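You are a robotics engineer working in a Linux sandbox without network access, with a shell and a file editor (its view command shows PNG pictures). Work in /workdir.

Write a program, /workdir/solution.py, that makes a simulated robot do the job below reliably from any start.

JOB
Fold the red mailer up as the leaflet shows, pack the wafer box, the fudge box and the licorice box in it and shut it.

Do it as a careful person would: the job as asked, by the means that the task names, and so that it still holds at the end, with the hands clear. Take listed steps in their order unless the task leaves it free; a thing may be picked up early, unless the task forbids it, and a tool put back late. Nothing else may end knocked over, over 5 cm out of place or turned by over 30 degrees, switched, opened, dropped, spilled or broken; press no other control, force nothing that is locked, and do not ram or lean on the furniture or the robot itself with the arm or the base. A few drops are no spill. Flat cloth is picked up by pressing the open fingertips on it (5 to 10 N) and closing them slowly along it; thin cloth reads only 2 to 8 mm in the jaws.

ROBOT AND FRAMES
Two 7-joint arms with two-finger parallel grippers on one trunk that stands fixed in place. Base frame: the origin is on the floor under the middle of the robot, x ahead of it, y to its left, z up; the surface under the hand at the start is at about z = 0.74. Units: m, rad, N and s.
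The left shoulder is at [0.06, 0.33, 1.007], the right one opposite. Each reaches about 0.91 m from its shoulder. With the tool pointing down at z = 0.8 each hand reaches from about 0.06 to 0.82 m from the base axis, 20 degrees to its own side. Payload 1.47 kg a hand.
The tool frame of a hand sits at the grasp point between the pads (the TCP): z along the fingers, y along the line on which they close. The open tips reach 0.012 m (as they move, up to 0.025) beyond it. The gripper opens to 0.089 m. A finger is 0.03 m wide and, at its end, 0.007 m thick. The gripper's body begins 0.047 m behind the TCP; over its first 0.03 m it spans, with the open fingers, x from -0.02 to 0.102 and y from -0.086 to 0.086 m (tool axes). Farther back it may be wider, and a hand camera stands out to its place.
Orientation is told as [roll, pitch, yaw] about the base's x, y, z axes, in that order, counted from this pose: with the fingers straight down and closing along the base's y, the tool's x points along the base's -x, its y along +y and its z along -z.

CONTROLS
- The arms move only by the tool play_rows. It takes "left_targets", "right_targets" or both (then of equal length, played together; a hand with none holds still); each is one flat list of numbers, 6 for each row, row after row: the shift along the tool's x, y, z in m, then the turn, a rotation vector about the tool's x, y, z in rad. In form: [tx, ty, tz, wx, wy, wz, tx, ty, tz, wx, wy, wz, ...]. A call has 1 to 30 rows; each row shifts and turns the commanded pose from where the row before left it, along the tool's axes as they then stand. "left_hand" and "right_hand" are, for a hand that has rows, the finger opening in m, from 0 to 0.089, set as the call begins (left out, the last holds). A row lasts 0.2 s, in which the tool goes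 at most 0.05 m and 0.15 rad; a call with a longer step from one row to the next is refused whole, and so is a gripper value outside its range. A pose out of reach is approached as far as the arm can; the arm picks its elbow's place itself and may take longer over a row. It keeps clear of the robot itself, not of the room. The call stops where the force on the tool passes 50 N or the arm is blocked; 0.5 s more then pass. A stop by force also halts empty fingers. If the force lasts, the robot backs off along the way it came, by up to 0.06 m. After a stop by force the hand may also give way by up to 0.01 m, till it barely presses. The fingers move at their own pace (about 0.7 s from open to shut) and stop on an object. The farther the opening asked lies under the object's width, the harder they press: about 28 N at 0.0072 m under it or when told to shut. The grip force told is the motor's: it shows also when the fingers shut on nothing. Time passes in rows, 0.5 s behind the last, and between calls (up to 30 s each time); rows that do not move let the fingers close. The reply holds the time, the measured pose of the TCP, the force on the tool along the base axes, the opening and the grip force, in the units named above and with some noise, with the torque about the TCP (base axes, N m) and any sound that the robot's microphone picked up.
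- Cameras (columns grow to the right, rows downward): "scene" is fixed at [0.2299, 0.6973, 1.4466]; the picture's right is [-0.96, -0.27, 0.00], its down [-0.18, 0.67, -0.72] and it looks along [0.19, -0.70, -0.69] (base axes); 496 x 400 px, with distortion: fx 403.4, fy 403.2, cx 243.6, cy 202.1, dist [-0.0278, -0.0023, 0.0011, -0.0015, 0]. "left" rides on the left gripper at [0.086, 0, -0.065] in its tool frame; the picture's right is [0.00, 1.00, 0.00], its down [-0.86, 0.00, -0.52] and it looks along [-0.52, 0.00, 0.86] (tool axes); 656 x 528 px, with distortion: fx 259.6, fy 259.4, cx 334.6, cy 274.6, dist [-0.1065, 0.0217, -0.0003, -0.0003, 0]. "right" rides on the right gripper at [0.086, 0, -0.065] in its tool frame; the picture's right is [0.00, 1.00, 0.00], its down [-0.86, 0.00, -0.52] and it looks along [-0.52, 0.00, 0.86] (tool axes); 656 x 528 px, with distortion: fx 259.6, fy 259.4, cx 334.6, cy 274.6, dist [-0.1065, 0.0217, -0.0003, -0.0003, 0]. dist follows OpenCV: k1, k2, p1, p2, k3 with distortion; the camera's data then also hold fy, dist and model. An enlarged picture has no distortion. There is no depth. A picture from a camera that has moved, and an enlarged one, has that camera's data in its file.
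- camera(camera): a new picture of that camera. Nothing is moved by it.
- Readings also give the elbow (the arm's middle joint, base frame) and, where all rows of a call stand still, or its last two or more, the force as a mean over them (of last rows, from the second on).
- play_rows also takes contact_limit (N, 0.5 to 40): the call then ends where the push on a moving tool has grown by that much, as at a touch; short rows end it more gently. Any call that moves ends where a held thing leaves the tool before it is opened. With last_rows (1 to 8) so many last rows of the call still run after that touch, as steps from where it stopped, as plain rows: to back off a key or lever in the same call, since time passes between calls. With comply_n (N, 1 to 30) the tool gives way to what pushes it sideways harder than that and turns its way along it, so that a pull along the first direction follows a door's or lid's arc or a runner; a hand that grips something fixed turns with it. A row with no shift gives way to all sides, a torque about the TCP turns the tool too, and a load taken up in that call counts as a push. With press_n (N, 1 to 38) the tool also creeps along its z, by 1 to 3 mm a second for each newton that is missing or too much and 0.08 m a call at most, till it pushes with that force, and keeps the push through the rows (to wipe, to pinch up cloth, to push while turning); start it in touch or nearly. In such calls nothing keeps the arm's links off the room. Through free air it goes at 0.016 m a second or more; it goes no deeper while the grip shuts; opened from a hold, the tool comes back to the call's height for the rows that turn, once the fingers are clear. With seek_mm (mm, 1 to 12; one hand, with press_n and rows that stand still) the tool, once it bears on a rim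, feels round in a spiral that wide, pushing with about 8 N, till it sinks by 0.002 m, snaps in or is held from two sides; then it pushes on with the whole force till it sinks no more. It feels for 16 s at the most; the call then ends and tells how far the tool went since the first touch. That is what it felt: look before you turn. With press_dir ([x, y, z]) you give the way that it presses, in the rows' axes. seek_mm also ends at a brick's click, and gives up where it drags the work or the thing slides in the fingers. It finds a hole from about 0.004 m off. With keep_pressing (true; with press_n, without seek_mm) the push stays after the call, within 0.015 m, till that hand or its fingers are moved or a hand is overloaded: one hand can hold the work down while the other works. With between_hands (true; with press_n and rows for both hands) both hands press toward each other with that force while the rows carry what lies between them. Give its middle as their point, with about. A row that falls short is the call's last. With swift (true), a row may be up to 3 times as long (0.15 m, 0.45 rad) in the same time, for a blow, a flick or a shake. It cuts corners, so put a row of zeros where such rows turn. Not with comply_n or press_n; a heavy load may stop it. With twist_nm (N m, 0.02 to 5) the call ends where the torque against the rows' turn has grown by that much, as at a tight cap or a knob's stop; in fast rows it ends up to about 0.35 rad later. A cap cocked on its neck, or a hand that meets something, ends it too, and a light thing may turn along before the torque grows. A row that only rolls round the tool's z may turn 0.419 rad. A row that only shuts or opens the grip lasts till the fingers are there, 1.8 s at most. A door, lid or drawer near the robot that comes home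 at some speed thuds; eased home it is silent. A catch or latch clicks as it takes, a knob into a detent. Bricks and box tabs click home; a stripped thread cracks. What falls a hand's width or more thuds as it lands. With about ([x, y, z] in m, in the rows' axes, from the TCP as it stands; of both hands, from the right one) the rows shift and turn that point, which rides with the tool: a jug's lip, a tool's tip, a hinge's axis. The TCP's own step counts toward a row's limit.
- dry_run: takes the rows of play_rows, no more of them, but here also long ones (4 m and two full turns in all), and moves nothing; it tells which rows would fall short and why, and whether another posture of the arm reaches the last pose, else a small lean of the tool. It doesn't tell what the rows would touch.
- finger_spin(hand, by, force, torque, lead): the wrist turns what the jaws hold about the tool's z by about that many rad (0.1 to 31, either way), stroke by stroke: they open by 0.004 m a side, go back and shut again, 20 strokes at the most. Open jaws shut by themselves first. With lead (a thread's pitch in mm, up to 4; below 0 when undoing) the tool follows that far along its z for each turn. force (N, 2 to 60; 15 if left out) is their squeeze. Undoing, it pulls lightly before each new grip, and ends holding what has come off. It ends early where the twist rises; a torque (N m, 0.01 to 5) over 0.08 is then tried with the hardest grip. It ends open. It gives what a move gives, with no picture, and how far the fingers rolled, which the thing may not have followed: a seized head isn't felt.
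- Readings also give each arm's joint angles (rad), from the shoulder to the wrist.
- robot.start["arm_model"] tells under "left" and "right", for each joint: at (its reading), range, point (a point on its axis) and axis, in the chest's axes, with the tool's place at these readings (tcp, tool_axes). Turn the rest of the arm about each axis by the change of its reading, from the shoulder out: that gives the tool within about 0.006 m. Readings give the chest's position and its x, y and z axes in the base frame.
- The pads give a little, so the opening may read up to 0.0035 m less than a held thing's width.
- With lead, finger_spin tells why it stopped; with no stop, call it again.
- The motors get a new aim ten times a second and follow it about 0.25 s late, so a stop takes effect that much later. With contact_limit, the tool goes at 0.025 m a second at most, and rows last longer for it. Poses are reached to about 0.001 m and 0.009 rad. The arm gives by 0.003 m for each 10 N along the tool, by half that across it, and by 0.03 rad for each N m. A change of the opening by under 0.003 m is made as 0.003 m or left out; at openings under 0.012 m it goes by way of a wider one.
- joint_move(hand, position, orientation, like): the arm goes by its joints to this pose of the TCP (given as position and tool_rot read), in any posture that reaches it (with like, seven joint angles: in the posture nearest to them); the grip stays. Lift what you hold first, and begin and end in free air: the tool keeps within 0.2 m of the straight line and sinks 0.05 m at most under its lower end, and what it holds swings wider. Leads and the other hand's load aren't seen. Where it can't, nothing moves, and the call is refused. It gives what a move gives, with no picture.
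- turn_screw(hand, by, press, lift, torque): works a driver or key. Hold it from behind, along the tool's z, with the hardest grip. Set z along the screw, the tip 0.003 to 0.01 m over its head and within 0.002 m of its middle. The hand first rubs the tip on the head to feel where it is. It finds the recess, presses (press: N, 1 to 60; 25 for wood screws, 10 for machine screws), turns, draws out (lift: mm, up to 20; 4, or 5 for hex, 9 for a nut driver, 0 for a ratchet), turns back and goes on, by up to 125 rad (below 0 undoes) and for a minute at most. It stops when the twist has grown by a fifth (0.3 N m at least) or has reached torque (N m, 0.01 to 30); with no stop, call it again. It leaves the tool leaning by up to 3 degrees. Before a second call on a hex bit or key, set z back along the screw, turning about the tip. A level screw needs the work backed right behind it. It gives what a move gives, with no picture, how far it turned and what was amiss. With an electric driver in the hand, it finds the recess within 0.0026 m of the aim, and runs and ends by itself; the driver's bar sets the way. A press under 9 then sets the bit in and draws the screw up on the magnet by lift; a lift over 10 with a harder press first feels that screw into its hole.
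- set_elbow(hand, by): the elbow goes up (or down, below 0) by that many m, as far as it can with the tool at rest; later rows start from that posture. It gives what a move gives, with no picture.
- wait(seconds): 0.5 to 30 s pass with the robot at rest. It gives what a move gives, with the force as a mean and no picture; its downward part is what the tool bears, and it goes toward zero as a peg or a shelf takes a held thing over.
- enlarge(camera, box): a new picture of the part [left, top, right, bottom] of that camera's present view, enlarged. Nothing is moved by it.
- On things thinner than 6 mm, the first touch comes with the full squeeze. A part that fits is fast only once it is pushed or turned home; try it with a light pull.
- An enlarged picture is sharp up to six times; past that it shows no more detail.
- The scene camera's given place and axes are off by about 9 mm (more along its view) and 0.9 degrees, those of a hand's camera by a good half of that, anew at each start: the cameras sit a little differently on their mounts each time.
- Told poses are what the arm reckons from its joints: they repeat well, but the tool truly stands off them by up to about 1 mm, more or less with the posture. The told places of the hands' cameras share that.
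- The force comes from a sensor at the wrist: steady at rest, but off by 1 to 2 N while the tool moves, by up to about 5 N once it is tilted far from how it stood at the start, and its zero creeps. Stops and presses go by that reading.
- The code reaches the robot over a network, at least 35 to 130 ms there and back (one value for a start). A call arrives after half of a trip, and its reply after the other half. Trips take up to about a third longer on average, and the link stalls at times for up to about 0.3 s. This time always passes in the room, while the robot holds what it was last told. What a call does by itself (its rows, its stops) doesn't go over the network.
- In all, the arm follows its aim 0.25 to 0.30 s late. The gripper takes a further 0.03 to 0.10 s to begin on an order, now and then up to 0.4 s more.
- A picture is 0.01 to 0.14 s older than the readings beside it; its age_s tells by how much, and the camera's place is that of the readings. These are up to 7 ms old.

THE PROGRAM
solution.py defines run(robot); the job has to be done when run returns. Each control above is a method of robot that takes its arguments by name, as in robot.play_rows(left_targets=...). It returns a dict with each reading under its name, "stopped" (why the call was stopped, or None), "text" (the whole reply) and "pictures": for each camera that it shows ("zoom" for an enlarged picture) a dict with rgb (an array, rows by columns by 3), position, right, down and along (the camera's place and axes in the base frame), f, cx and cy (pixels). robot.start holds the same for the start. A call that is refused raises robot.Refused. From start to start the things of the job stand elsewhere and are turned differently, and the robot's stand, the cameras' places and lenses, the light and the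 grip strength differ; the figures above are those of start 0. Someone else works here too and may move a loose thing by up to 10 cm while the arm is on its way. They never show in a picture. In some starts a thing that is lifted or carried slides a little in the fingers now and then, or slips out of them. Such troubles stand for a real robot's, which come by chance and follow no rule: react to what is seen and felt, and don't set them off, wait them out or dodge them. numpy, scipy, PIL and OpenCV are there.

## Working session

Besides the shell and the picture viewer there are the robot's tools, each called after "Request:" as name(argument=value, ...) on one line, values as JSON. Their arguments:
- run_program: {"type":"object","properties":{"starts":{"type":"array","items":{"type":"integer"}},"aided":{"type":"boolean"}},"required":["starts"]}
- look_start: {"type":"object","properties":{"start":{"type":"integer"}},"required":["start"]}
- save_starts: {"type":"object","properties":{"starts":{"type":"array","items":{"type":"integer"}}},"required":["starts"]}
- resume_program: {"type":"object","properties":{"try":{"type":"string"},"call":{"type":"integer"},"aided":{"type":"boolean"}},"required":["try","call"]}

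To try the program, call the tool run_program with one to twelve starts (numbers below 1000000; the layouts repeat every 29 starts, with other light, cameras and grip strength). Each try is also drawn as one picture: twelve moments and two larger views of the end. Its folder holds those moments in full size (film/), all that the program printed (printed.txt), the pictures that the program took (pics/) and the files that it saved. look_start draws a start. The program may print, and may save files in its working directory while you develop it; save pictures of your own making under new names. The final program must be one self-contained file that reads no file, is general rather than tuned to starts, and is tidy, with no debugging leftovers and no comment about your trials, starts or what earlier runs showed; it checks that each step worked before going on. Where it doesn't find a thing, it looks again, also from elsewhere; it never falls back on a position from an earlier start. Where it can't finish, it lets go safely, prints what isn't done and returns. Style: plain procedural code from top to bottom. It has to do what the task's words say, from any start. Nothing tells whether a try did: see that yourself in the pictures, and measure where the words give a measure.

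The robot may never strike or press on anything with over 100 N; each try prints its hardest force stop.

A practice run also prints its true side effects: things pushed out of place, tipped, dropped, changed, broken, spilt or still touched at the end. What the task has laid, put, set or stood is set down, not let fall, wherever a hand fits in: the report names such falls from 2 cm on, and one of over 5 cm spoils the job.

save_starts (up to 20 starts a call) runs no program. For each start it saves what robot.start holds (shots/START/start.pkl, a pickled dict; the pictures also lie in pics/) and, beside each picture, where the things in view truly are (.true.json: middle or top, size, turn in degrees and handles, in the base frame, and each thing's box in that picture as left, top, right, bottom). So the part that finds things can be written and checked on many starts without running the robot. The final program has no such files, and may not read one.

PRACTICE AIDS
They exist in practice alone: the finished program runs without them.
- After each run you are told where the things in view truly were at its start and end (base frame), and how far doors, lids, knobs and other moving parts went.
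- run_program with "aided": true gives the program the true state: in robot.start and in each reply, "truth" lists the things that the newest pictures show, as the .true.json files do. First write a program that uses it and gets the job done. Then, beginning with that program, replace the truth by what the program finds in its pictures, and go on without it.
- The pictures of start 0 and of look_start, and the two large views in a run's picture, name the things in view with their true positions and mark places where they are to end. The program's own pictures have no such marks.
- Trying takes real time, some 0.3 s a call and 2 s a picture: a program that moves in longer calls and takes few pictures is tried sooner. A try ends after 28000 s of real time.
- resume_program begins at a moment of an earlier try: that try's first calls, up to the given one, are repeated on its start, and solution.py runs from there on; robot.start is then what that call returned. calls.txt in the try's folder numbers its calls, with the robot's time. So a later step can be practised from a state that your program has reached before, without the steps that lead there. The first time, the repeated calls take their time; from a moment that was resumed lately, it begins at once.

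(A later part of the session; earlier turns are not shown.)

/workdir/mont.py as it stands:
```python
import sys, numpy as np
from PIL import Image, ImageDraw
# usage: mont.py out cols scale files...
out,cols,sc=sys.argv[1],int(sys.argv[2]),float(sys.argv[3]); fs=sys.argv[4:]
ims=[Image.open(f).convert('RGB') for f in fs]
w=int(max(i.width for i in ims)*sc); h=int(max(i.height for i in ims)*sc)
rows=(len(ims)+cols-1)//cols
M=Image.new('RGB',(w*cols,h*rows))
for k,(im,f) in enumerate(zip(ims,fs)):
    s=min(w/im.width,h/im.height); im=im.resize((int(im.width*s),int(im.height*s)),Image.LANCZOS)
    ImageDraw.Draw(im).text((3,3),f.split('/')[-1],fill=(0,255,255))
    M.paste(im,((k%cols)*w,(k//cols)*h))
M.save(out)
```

```bash
cd /workdir && wc -l *.py && cat lib.py && cat e1.py
```

```text
    3 e1.py
   89 geo.py
   13 kin.py
  197 lib.py
    8 lib0.py
  220 lib1.py
   13 mont.py
  200 solution.py
   30 vis.py
  773 total
import numpy as np, cv2, json, pickle, time
from scipy.spatial.transform import Rotation as Rot
from PIL import Image
np.set_printoptions(precision=2, suppress=True, linewidth=200)
R0 = np.diag([-1.0, 1.0, -1.0])
TIP=24.2; ZT=0.740
L,R_='left','right'
def rot_of(rpy): return Rot.from_euler('xyz', rpy).as_matrix() @ R0
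def rpy_of(R): return Rot.from_matrix(R @ R0.T).as_euler('xyz')
def rv(v): return Rot.from_rotvec(v).as_matrix()
def rvec(R): return Rot.from_matrix(R).as_rotvec()
def cosd(a): return np.cos(np.radians(a))
def sind(a): return np.sin(np.radians(a))
S={}
def init(robot):
    S['robot']=robot; S['st']=robot.start
    if 'left_position' not in S['st']: S['st']=robot.wait(seconds=0.5)
    for h in ('left','right'): S[h]=meas(h)
def meas(h): return np.array(S['st'][h+'_position']), rot_of(S['st'][h+'_tool_rot'])
def rows_for(pose, poses):
    p,R=pose; out=[]
    for q,Q in poses:
        out+=list(R.T@(q-p))+list(rvec(R.T@Q)); p,R=q,Q
    return [float(x) for x in out]
def interp(a,b,n):
    w=rvec(a[1].T@b[1])
    return [(a[0]+(b[0]-a[0])*(i+1)/n, a[1]@rv(w*(i+1)/n)) for i in range(n)]
def extra(r):
    return [l for l in r['text'].split('\n') if not l.startswith(('stops so far','t: ','left_','right_','chest ','left joints allow','right joints allow'))]
def move(h,poses,step=30,turn=0.12,grip=None,slack=0.015,**opts):
    fine=[]; cur=S[h]
    for nxt in poses:
        n=int(max(1,np.ceil(np.linalg.norm(nxt[0]-cur[0])*1000/step),np.ceil(np.linalg.norm(rvec(cur[1].T@nxt[1]))/turn)))
        fine+=interp(cur,nxt,n); cur=nxt
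    while fine:
        part=fine[:30]; kw=dict(opts); kw[h+'_targets']=rows_for(S[h],part)
        if grip is not None: kw[h+'_hand']=grip/1000
        r=S['robot'].play_rows(**kw); S['st']=r; S[h]=part[-1]
        e=[l for l in extra(r) if 'left the tool' not in l]
        if e and not (r['stopped'] and 'as much as was asked' in r['stopped'] and len(e)==1): print('TEXT',' / '.join(e)[:300])
        if r['stopped'] or 'press_n' in opts: S[h]=meas(h)
        elif np.linalg.norm(meas(h)[0]-S[h][0])>slack or 'out of reach' in r['text']: raise RuntimeError('SHORT %s %s %s'%(h,(meas(h)[0]-S[h][0])*1000,r[h+'_joint angles']))
        if r['stopped'] and 'left the tool' in r['stopped']:
            k=int(np.argmin([np.linalg.norm(q-S[h][0])+0.2*np.linalg.norm(rvec(Q.T@S[h][1])) for q,Q in part]))
            fine=interp(S[h],fine[k],2)+fine[k+1:]; continue
        if r['stopped']: break
        fine=fine[30:]
    return r
def wait(s=0.5):
    S['st']=S['robot'].wait(seconds=s); return S['st']
def grip(h,g,rows=4): return move(h,[S[h]]*rows,grip=g)
def hold(h,n=20,rows=8,tilt=0.35,**kw):
    e=np.array([0.06,0.33 if h=='left' else -0.33,0])-S[h][0]*[1,1,0]; e=tilt*e/np.linalg.norm(e)+[0,0,-1]; e/=np.linalg.norm(e)
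    r=S['robot'].play_rows(**{h+'_targets':[0.]*6*rows},press_n=n,keep_pressing=True,press_dir=[float(x) for x in S[h][1].T@e],**kw); S['st']=r; S[h]=meas(h)
    if extra(r): print('HOLD',extra(r))
# ---- kinematics (zero pose of the arms)
def chain(h):
    s=1 if h=='right' else -1; y=-0.33*s
    pts=np.array([[.06,y,1.007],[.06,y,1.007],[.06,y,1.3],[.1125,y,1.3],[.035,y,1.6425],[.035,y,1.6425],[-.041,y,1.7395]])
    ax=np.array([[0,0,s],[0,1,0]]*3+[[0,0,s]],float)
    return pts,ax,np.array([-.041,y,1.8893]),np.diag([-1.,-1,1])
def fk(h,q):
    pts,ax,tcp,Rt=chain(h); R=np.eye(3); t=np.zeros(3); P=[];A=[]
    for i in range(7):
        P.append(R@pts[i]+t); A.append(R@ax[i]); Q=rv(ax[i]*q[i]); t=t+R@(pts[i]-Q@pts[i]); R=R@Q
    return np.array(P),np.array(A),R@tcp+t,R@Rt
def ik(h,p,R,q3=0.0):
    s=1 if h=='right' else -1; w=p-R[:,2]*0.247
    q=np.array([s*np.arctan2(w[1]+0.33*s,w[0]-0.06),0.2,q3,2.1,0,0.9,0]); free=[0,1,3,4,5,6]
    Q=fk(h,q)[3]; d=Q.T@R; q[6]=s*np.arctan2(d[1,0]-d[0,1],d[0,0]+d[1,1])
    for k in range(80):
        P,A,t,Q=fk(h,q); e=np.r_[p-t,0.3*rvec(R@Q.T)]
        if np.linalg.norm(e)<1e-4: break
        J=np.vstack([np.cross(A,t-P).T,0.3*A.T])[:,free]
        dq=J.T@np.linalg.solve(J@J.T+4e-4*np.eye(6),e); q[free]+=dq*min(1,0.3/np.abs(dq).max())
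    q[6]=(q[6]+np.pi)%(2*np.pi)-np.pi
    return q,np.linalg.norm(e)
def jump(h,pose,q3=0.0):
    q,e=ik(h,*pose,q3)
    r=S['robot'].joint_move(hand=h,position=[float(x) for x in pose[0]],orientation=[float(x) for x in rpy_of(pose[1])],like=[float(x) for x in np.clip(q,-3.0,3.0)]); S['st']=r; S[h]=meas(h)
    if extra(r) or np.abs(q-r[h+'_joint angles']).max()>0.3: print('JUMP',h,q,r[h+'_joint angles'],extra(r))
# ---- mailer frame, mm
def ori(yaw,lean_u=0,lean_v=0):
    return rv(np.radians([-lean_v,lean_u,0.]))@rv([0,0,np.radians(yaw)])@R0
def tip(u,v,z,O,t=(0,0,TIP)):
    R=S['M']@O
    return (S['o']+(S['M']@np.array([u,v,z])-R@np.array(t))/1000,R)
def tip_now(h,t=(0,0,TIP)):
    p,R=meas(h); return S['M'].T@((p-S['o'])*1000+R@np.array(t))
def force(h): return S['M'].T@np.array(S['st'][h+'_ft_force'])
def shift(h,du=0,dv=0,dz=0): return (S[h][0]+S['M']@np.array([du,dv,dz])/1000,S[h][1])
def tl(g): return (0,0,float(np.interp(g,[0,20,50,65,89],[24.2,25.2,22.8,19.7,12])))
def lead(O,d): return (15.4*np.sign(O[:,0]@np.array(d,float)),0,TIP)
def at(H,d,r,z,O,N): return tip(H[0]+d[0]*r,H[1]+d[1]*r,z,O,N)
def radial(h,H,d,N):
    p=tip_now(h,N); return (p[:2]-H)@d,p[2]
def place_hold(h,u,v,O,n=26,z=3,top=50,g=0):
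    c=np.array([[x,y,0] for x in(-15.4,15.4) for y in(-4.7-g/2,4.7+g/2)]); low=-(c@O.T)[:,2].min(); t=tl(g)
    move(h,[tip(u,v,z+low+top,O,t),tip(u,v,z+low+6,O,t)],grip=g)
    move(h,[tip(u,v,z+low-6,O,t)],step=2,contact_limit=4)
    hold(h,n)
def unhold(h,dz=80):
    move(h,[shift(h,dz=dz)],slack=0.04); S[h]=meas(h)
def first_lift(h,H,d,L,yaw,n=10,top=33,dz=-0.5,rows=16):
    H=np.array(H,float); d=np.array(d,float); O=ori(yaw,-d[0],-d[1]); N=lead(O,[-d[0],-d[1],0])
    move(h,[at(H,d,L+6,40,O,N),at(H,d,L+6,8,O,N)],grip=0)
    move(h,[at(H,d,L+6,-6,O,N)],step=2,contact_limit=2)
    z0=tip_now(h,N)[2]
    move(h,[at(H,d,L+6,z0+0.8,O,N)])
    move(h,[at(H,d,L-8,z0+0.8,O,N)],step=1,contact_limit=3)
    r0,z1=radial(h,H,d,N); move(h,[at(H,d,r0,z0+dz,O,N)])
    e=[float(x) for x in O.T@np.array([-d[0],-d[1],0])]
    move(h,[S[h]]*5+[at(H,d,L*np.cos(a)+r0-L,z0+dz+L*np.sin(a),O,N) for a in np.radians(np.linspace(0,1,rows+1)[1:]**1.3*top)],press_n=n,press_dir=e)
    print('r0 %.1f z0 %.1f'%(r0,z0),end=' '); rep('lifted',h,N); ok=force(h)[:2]@d>3
    move(h,[shift(h,10*d[0],10*d[1],0),at(H,d,L+16,z0+L*np.sin(np.radians(top)),O,N)]); S[h]=meas(h)
    return z0,O,N,ok
def corner_at(th,L,depth):
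    a=np.radians(th); rc=L if th<90 else L-depth
    r=rc*np.cos(a)+1.5*np.sin(a); z=1.5+rc*np.sin(a)-1.5*np.cos(a)
    return r,(z-depth if th<90 else z)
def swing(h,H,d,L,O,N,a0,a1,z0,depth=15):
    H=np.array(H,float); d=np.array(d,float); P=[]
    d0=min(depth,corner_at(a0,L,0)[1]-z0-1)
    for b in np.linspace(a0,a1,int(abs(a1-a0)/6)+2):
        dep=np.interp(b,[45,75],[d0,depth]) if a0<45 else depth
        r,z=corner_at(b,L,dep)
        P.append(at(H,d,r-np.interp(b,[20,70],[4,1.5]),z,O,N))
    r,z=corner_at(a0,L,d0 if a0<45 else depth)
    move(h,[at(H,d,r+8,max(z,tip_now(h,N)[2]),O,N),at(H,d,r+8,z,O,N)]+P)
# ---- truth aids
SHORTN=lambda k:k.replace('left ','L').replace('right ','R').replace(' wall','').replace('wall ','').replace(' ','').replace('frontear','fe').replace('backear','be').replace('lidwing','w').replace('tuckflap','tuck')
def truth(r=None):
    return {t['name'].replace('red mailer ',''):t for t in (r or S['st']).get('truth',[])}
def angles(r=None): return {SHORTN(k):t['now'] for k,t in truth(r).items() if 'now' in t}
def snap(cam='scene'):
    r=S['robot'].camera(camera=cam); S['pic']=r; S['st']['truth']=r.get('truth',[]); return r
def frame_from_truth():
    T=truth(); m=T['red mailer']; c=np.array(m['centre']); a=np.radians(m['yaw']+90); num=0; den=0
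    R=rv([0,0,a])
    for k,(u,v) in {'front wall':(-51.5,0),'back wall':(51.5,0),'left outer wall':(0,93.4),'right outer wall':(0,-93.4)}.items():
        if k in T:
            d=R.T@(np.array(T[k]['pivot'])-c)*1000; num+=u*d[1]-v*d[0]; den+=u*u+v*v
    a+=num/(den+12000)
    S['o']=np.array([c[0],c[1],ZT]); S['M']=rv([0,0,a]); print('frame %.3f %.3f %.1f'%(c[0],c[1],np.degrees(a)))
def locate():
    snap('scene'); frame_from_truth()
def rep(tag,h,t=(0,0,TIP)):
    A=angles(); m=truth().get('red mailer')
    mm=(S['M'].T@(np.array(m['centre'])-S['o'])*1000).round(0) if m else None
    print(tag,tip_now(h,t).round(0),'F',force(h).round(1),' '.join('%s=%.0f'%(k,v) for k,v in sorted(A.items()) if abs(v)>1.5 and k not in S.get('mute',())),mm,m and (m['yaw'],m['tilt']))
def endpos():
    A=angles(); a=np.radians(np.cumsum([A.get('back',0),A.get('lid',0),A.get('tuck',0)]))
    L=np.array([63.1,100,55.6]); return 51.5+L@np.cos(a),1.5+L@np.sin(a),a[-1]
def sweep(v,H,O,N,z0,angs,inter):
    ue,ze,_=endpos(); print('end %.0f %.0f'%(ue,ze))
    move('left',[tip(ue+12,v,max(tip_now(L,N)[2],ze),O,N),tip(ue+10,v,z0+max(1.5,ze-20),O,N)])
    move('left',[tip(ue-15,v,z0+max(1.5,ze-20),O,N)],step=1,contact_limit=1.5)
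    u0=tip_now('left',N)[0]; r=np.hypot(u0-H,ze); a0=np.degrees(np.arctan2(ze,u0-H))
    back=[]
    for th in angs:
        if th<a0: continue
        P=[]
        for b in np.linspace(a0,th,6)[1:]:
            rr=r-np.interp(b,*inter); dz=np.interp(b,[0,30,60,90,140],[min(20,ze-z0-1.5)]*2+[20,20,0])
            P.append(tip(H+rr*cosd(b),v,rr*sind(b)-dz,O,N))
        move('left',P,step=12); a0=th; back=P[::-1]+back
        rep('th%d'%th,'left',N)
    return back
def ear(h,s,th,gmin=13,dwell=3,log=False):
    sg=1 if h==L else -1; g=46; t=(15.4,0,tl(g)[2]); z=38
    uw=51.5+z/np.tan(np.radians(th))
    def P(w,v,dz=0):
        O=ori(90*sg,0,sg*np.interp(v,[90,122],[62,56]))@rv([0,0,np.radians(10*sg if s>0 else 0)])
        return tip(s*(uw-(w-2.3-g/2)),sg*v,z+dz,O,t)
    move(h,[P(-15,165,25),P(-15,122)],grip=g)
    move(h,[P(w,v) for w,v in ((12,120),(28,108),(35,90),(32,76),(29,64))],step=8); rep('in',h,t)
    grip(h,gmin); wait(dwell); rep('shut',h,t); grip(h,g); move(h,[P(31,110),P(31,165,25)],step=15)
def raise_side(h,z0,log=True):
    sg=1 if h==L else -1; N=(15.4,0,TIP); O=lambda l:ori(90*sg,0,l*sg)
    move(h,[tip(0,sg*236,z0+20,O(0),N),tip(0,sg*234,z0+1.5,O(0),N)])
    move(h,[tip(0,sg*215,z0+1.5,O(0),N)],step=1,contact_limit=1.5); r0=sg*tip_now(h,N)[1]-93.4; print('r0 %.1f'%r0)
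    K=np.array([(0,r0,0),(4,r0-2.5,12),(11,r0-7,36),(20,r0-14,56),(35,114,62),(60,110,62),(105,110,62)]); a0=0
    for a1 in (11,35,105):
        P=[]
        for a in np.linspace(a0,a1,9)[1:]:
            r,l=np.interp(a,K[:,0],K[:,1]),np.interp(a,K[:,0],K[:,2]); P.append(tip(0,sg*(93.4+r*cosd(a)),max(z0+1.5+r*sind(a),z0+1+30.8*sind(l)),O(l),N))
        move(h,P,step=14); a0=a1
        if log: rep('a%d'%a1,h,N)
    wait(5); move(h,[tip(0,sg*130,125,O(62),N),tip(0,sg*215,140,O(62),N)]); rep('side rest',h,N)
def roll_side(h,log=True):
    sg=1 if h==L else -1; O=ori(180,-27,0)
    P=lambda w,z,g:tip(5,sg*(w+g/2),z,O,tl(g))
    jump(h,P(200,150,64)); print(S['st'][h+'_joint angles'])
    for g,pts in ((64,[(195,95),(100,108),(66,108)]),(64,[(50,95),(44,76),(44,58)]),(52,[(45,48)]),(44,[(52,38)]),(30,[(66,30)]),(18,[(78,26)]),(8,[(86,26)]*4)):
        move(h,[P(w,z,g) for w,z in pts],step=10,grip=g)
        if log: rep('g%d %.1f %.0f'%(g,S['st'][h+'_gripper_width']*1000,S['st'][h+'_gripper_force']),h,tl(g))
    snap(h); grip(h,30); rep('open',h); move(h,[shift(h,du=-40,dz=90)]); snap(h); rep('away',h)
def run(robot):
    init(robot); locate()
    raise_side(R_,0.5); roll_side(R_)
```

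```bash
cd /workdir && ls runs | tail -8 && cat runs/051_start4/printed.txt | tail -40 && tail -30 runs/051_start4/calls.txt | cut -c1-250
```

```text
044_start4
045_start4
046_start4
047_start4
048_start4
049_start4
050_start4
051_start4
frame 0.427 0.131 -2.8
r0 132.9
a11 [   1. -217.   26.] F [ 1.9 -1.  -1.8] Lbe=97 Lfe=102 Rinner=6 Router=6 Rtop=9 back=78 front=77 [0. 0. 1.] (-93.0, 0)
TEXT the right forearm leant on something, up to 27 N / stopped in row 2 (right hand): the arm was blocked (forearm on something outside); the commanded pose is now the measured one
a35 [   0. -214.   28.] F [ 1.6 -0.6 -1.9] Lbe=97 Lfe=102 Rinner=6 Router=7 Rtop=9 back=78 front=77 [-0.  1.  1.] (-93.0, 0)
TEXT the right forearm leant on something, up to 19 N / stopped in row 3 (right hand): the arm was blocked (forearm on something outside); the commanded pose is now the measured one
a105 [  -1. -199.   46.] F [ 1.8 -0.7 -1.9] Lbe=97 Lfe=102 Louter=2 Rinner=9 Router=11 Rtop=12 back=78 front=77 [-0.  2.  4.] (-93.0, 2)
side rest [   0. -215.  140.] F [ 2.4 -0.5 -2.4] Lbe=97 Lfe=102 Rbe=95 Rfe=96 Rinner=3 back=78 front=77 [-0.  4.  1.] (-93.0, 0)
[0.613, -0.265, 0.045, 2.621, -0.632, 0.506, 1.223]
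g64 64.0 0 [  5. -99. 110.] F [-0.3 -0.  -1.4] Lbe=97 Lfe=102 Rbe=95 Rfe=96 Router=22 Rtop=5 back=78 front=77 [-0.  4.  1.] (-93.0, 0)
g64 64.0 0 [  5. -76.  59.] F [ 0.  -0.3 -1.3] Lbe=97 Lfe=102 Rbe=95 Rfe=96 Rinner=3 Router=22 Rtop=5 back=78 front=77 [-0.  4.  1.] (-93.0, 0)
g52 52.2 0 [  5. -71.  50.] F [-0.3 -0.  -1.1] Lbe=97 Lfe=102 Rbe=95 Rfe=96 Rinner=3 Router=22 Rtop=5 back=78 front=77 [-0.  4.  1.] (-93.0, 0)
g44 44.0 0 [  5. -74.  39.] F [-0.1 -0.  -1. ] Lbe=97 Lfe=102 Rbe=95 Rfe=96 Rinner=3 Router=22 Rtop=5 back=78 front=77 [-0.  4.  1.] (-93.0, 0)
g30 30.0 0 [  5. -82.  32.] F [-0.1 -0.  -1.2] Lbe=97 Lfe=102 Rbe=95 Rfe=96 Rinner=3 Router=22 Rtop=5 back=78 front=77 [-0.  4.  1.] (-93.0, 0)
g18 18.1 0 [  5. -87.  28.] F [-0.1 -0.  -1.1] Lbe=97 Lfe=102 Rbe=95 Rfe=96 Rinner=3 Router=22 Rtop=5 back=78 front=77 [-0.  4.  1.] (-93.0, 0)
g8 8.5 0 [  5. -90.  28.] F [-0.1  0.1 -1.3] Lbe=97 Lfe=102 Rbe=88 Rfe=88 Rinner=3 Router=22 Rtop=5 back=78 front=77 [1. 4. 1.] (-93.0, 0)
open [  5. -90.  28.] F [-0.3  0.1 -1.3] Lbe=97 Lfe=102 Rbe=88 Rfe=88 Rinner=3 Router=22 Rtop=5 back=78 front=77 [1. 4. 1.] (-93.0, 0)
away [-36. -91. 118.] F [-0.3 -0.  -1.3] Lbe=97 Lfe=102 Rbe=88 Rfe=88 back=78 front=77 [1. 4. 1.] (-93.0, 0)
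130 316.1 s play_rows
131 316.2 s camera
132 317.8 s play_rows
133 319.6 s play_rows
134 320.6 s play_rows
135 323.3 s play_rows
136 324.3 s play_rows
137 329.2 s play_rows
138 330.2 s play_rows
139 330.4 s camera
140 330.5 s camera
141 331.7 s play_rows
142 334.5 s play_rows
143 336.9 s play_rows
144 338.7 s play_rows
145 340.7 s play_rows
146 346.3 s wait
147 348.4 s play_rows
148 353.4 s joint_move
149 358.9 s play_rows
150 361.1 s play_rows
151 361.9 s play_rows
152 362.8 s play_rows
153 363.7 s play_rows
154 365.1 s play_rows
155 366.6 s play_rows
156 366.7 s camera
157 368.4 s play_rows
158 370.0 s play_rows
159 370.1 s camera
```

View /workdir/runs/051_start4/film.png

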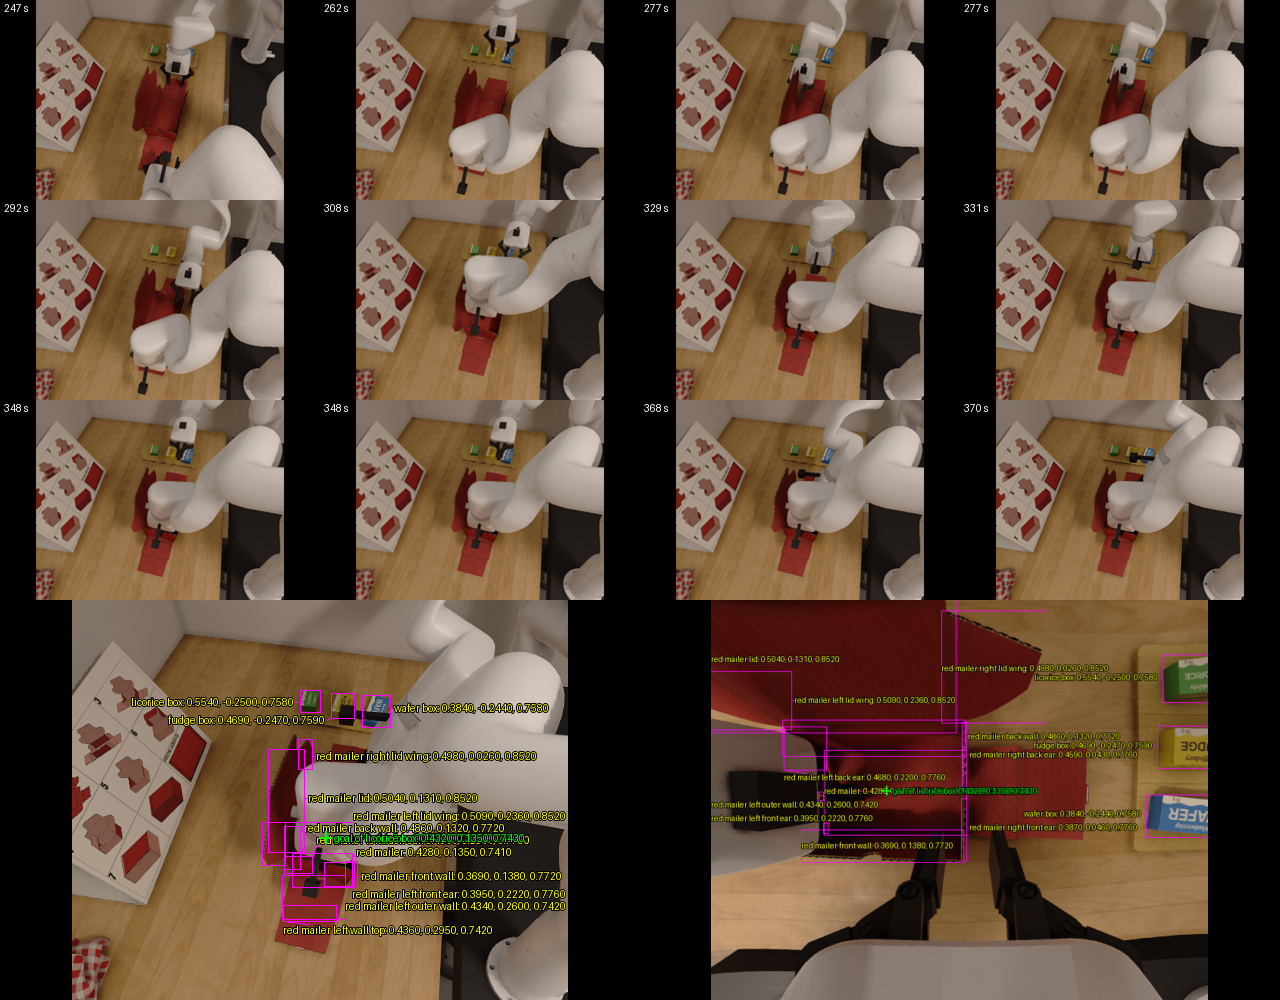

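```bash
cd /workdir && cat vis.py && cat tmp/lay.py && cat tmp/miny.py && ls shots/4 shots/4/pics; ls runs/051_start4/film runs/051_start4/pics | head -60
```

```text
import numpy as np, cv2, json
from PIL import Image
def load(f):
    c=json.load(open(f.replace('.png','.json')))
    c={k:(np.array(v) if isinstance(v,list) else v) for k,v in c.items()}
    c['rgb']=np.array(Image.open(f).convert('RGB')); return c
def project(pic,P):
    d=np.asarray(P,float)-pic['position']
    z=d@pic['along']; x=d@pic['right']/z; y=d@pic['down']/z
    if pic.get('dist') is not None:
        k1,k2,p1,p2,k3=pic['dist']; r2=x*x+y*y; g=1+k1*r2+k2*r2*r2+k3*r2**3
        x,y=x*g+2*p1*x*y+p2*(r2+2*x*x), y*g+p1*(r2+2*y*y)+2*p2*x*y
    return np.stack([x*pic['f']+pic['cx'], y*pic.get('fy',pic['f'])+pic['cy']],-1)
def rectify(pic,o,ex,ey,xr,yr,res):
    xs=np.arange(xr[0],xr[1],res); ys=np.arange(yr[0],yr[1],res)
    P=o+xs[None,:,None]*ex+ys[:,None,None]*ey
    uv=project(pic,P).astype(np.float32)
    return cv2.remap(pic['rgb'],uv[...,0],uv[...,1],cv2.INTER_CUBIC)
def grid(im,xr,yr,res,step):
    im=im.copy(); ov=im.copy()
    for x in np.arange(np.ceil(xr[0]/step)*step,xr[1],step):
        i=int(round((x-xr[0])/res)); cv2.line(ov,(i,0),(i,im.shape[0]),(0,255,255),1)
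    for y in np.arange(np.ceil(yr[0]/step)*step,yr[1],step):
        j=int(round((y-yr[0])/res)); cv2.line(ov,(0,j),(im.shape[1],j),(0,255,255),1)
    im=cv2.addWeighted(im,0.75,ov,0.25,0)
    for x in np.arange(np.ceil(xr[0]/step)*step,xr[1],step):
        cv2.putText(im,'%d'%round(x*1000),(int((x-xr[0])/res)-8,10),0,0.33,(0,255,255),1)
    for y in np.arange(np.ceil(yr[0]/step)*step,yr[1],step):
        cv2.putText(im,'%d'%round(y*1000),(0,int((y-yr[0])/res)+3),0,0.33,(0,255,255),1)
    return im
import json,glob,numpy as np
def corners(t):
    a=np.radians(t['yaw']); R=np.array([[np.cos(a),-np.sin(a)],[np.sin(a),np.cos(a)]])
    return np.array([[x,y] for x in(-.5,.5) for y in(-.5,.5)])*t['size'][:2]@R.T+t['centre'][:2]
def things(s):
    T={}
    for f in glob.glob(f'/workdir/shots/{s}/pics/*.true.json'):
        J=json.load(open(f)); J=J if isinstance(J,list) else J['things']
        for t in J: T[t['name']]=t
    return T
if __name__=='__main__':
  for s in range(29):
    T=things(s)
    m=T.get('red mailer'); b=T.get('treat board'); l=T.get('mailer leaflet')
    o='%2d m %.2f %.2f %4.0f'%(s,*m['centre'][:2],(m['yaw']+270)%360-180) if m else '%2d'%s
    if b:
        c=corners(b); k=c[:,1].argmax(); o+=' | board %.2f %.2f %4.0f x %.2f..%.2f ymax %.3f@%.2f'%(*b['centre'][:2],(b['yaw']%180)-90,c[:,0].min(),c[:,0].max(),c[k,1],c[k,0])
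    bx=[corners(T[n]) for n in('wafer box','fudge box','licorice box') if n in T]
    if bx: o+=' boxes %.3f'%np.vstack(bx)[:,1].max()
    if l: o+=' | leaf %.2f %.2f %4.0f'%(*l['centre'][:2],(l['yaw']+270)%360-180)
    o+=' '+','.join(k for k in T if not any(w in k for w in('mailer','box','board')))
    print(o)
import sys; sys.path.insert(0,'/workdir/tmp')
from lay import *
import cv2
EDGE=[.19,.395,.335,.25,.24,.395,.395,.285,.39,.195,.38,.39,.285,.23,.39,.385,.30,.21,.295,.205,.245,.23,.285,.21,.295,.26,.375,.39,.40]
out=[]
for s in range(29):
    T=things(s); b=T.get('treat board')
    if b is None:
        n=[T[k] for k in('wafer box','fudge box','licorice box') if k in T]; f=T['fudge box']
        o=[t for t in n if t is not f][0]; d=np.subtract(o['centre'],f['centre']); b=dict(centre=f['centre'],size=[.13,.27],yaw=np.degrees(np.arctan2(d[1],d[0]))+90)
    c=corners(b)[[0,1,3,2]].astype(np.float32); x0=np.clip(.42,EDGE[s]+.08,EDGE[s]+.16); r=[]
    for psi in (0,10,-10):
      for y0 in np.arange(0,.4,.005):
        a=np.radians(psi); R=np.array([[np.cos(a),-np.sin(a)],[np.sin(a),np.cos(a)]])
        z=(np.array([[-.06,0],[.06,0],[.06,-.275],[-.06,-.275]])@R.T+[x0,y0]).astype(np.float32)
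        if cv2.intersectConvexConvex(c,z)[0]<=0: r.append(round(y0,3)); break
    out.append('%d:(%.2f) %s'%(s,x0,' '.join('%.2f'%v for v in r)))
print(' | '.join(out))
shots/4:
pics
start.pkl

shots/4/pics:
000_left.json
000_left.png
000_left.true.json
000_right.json
000_right.png
000_right.true.json
000_scene.json
000_scene.png
000_scene.true.json
runs/051_start4/film:
00_247s.png
01_262s.png
02_277s.png
03_277s.png
04_292s.png
05_308s.png
06_329s.png
07_331s.png
08_348s.png
09_348s.png
10_368s.png
11_370s.png

runs/051_start4/pics:
178_right.json
178_right.png
179_scene.json
179_scene.png
196_right.json
196_right.png
200_right.json
200_right.png
```

```bash
cd /workdir && python3 mont.py tmp/m.png 2 1.3 shots/4/pics/000_scene.png runs/051_start4/film/$(ls runs/051_start4/film | sed -n 9p) shots/4/pics/000_right.png shots/4/pics/000_left.png 2>&1 | tail -2
```

```text
(no output)
```

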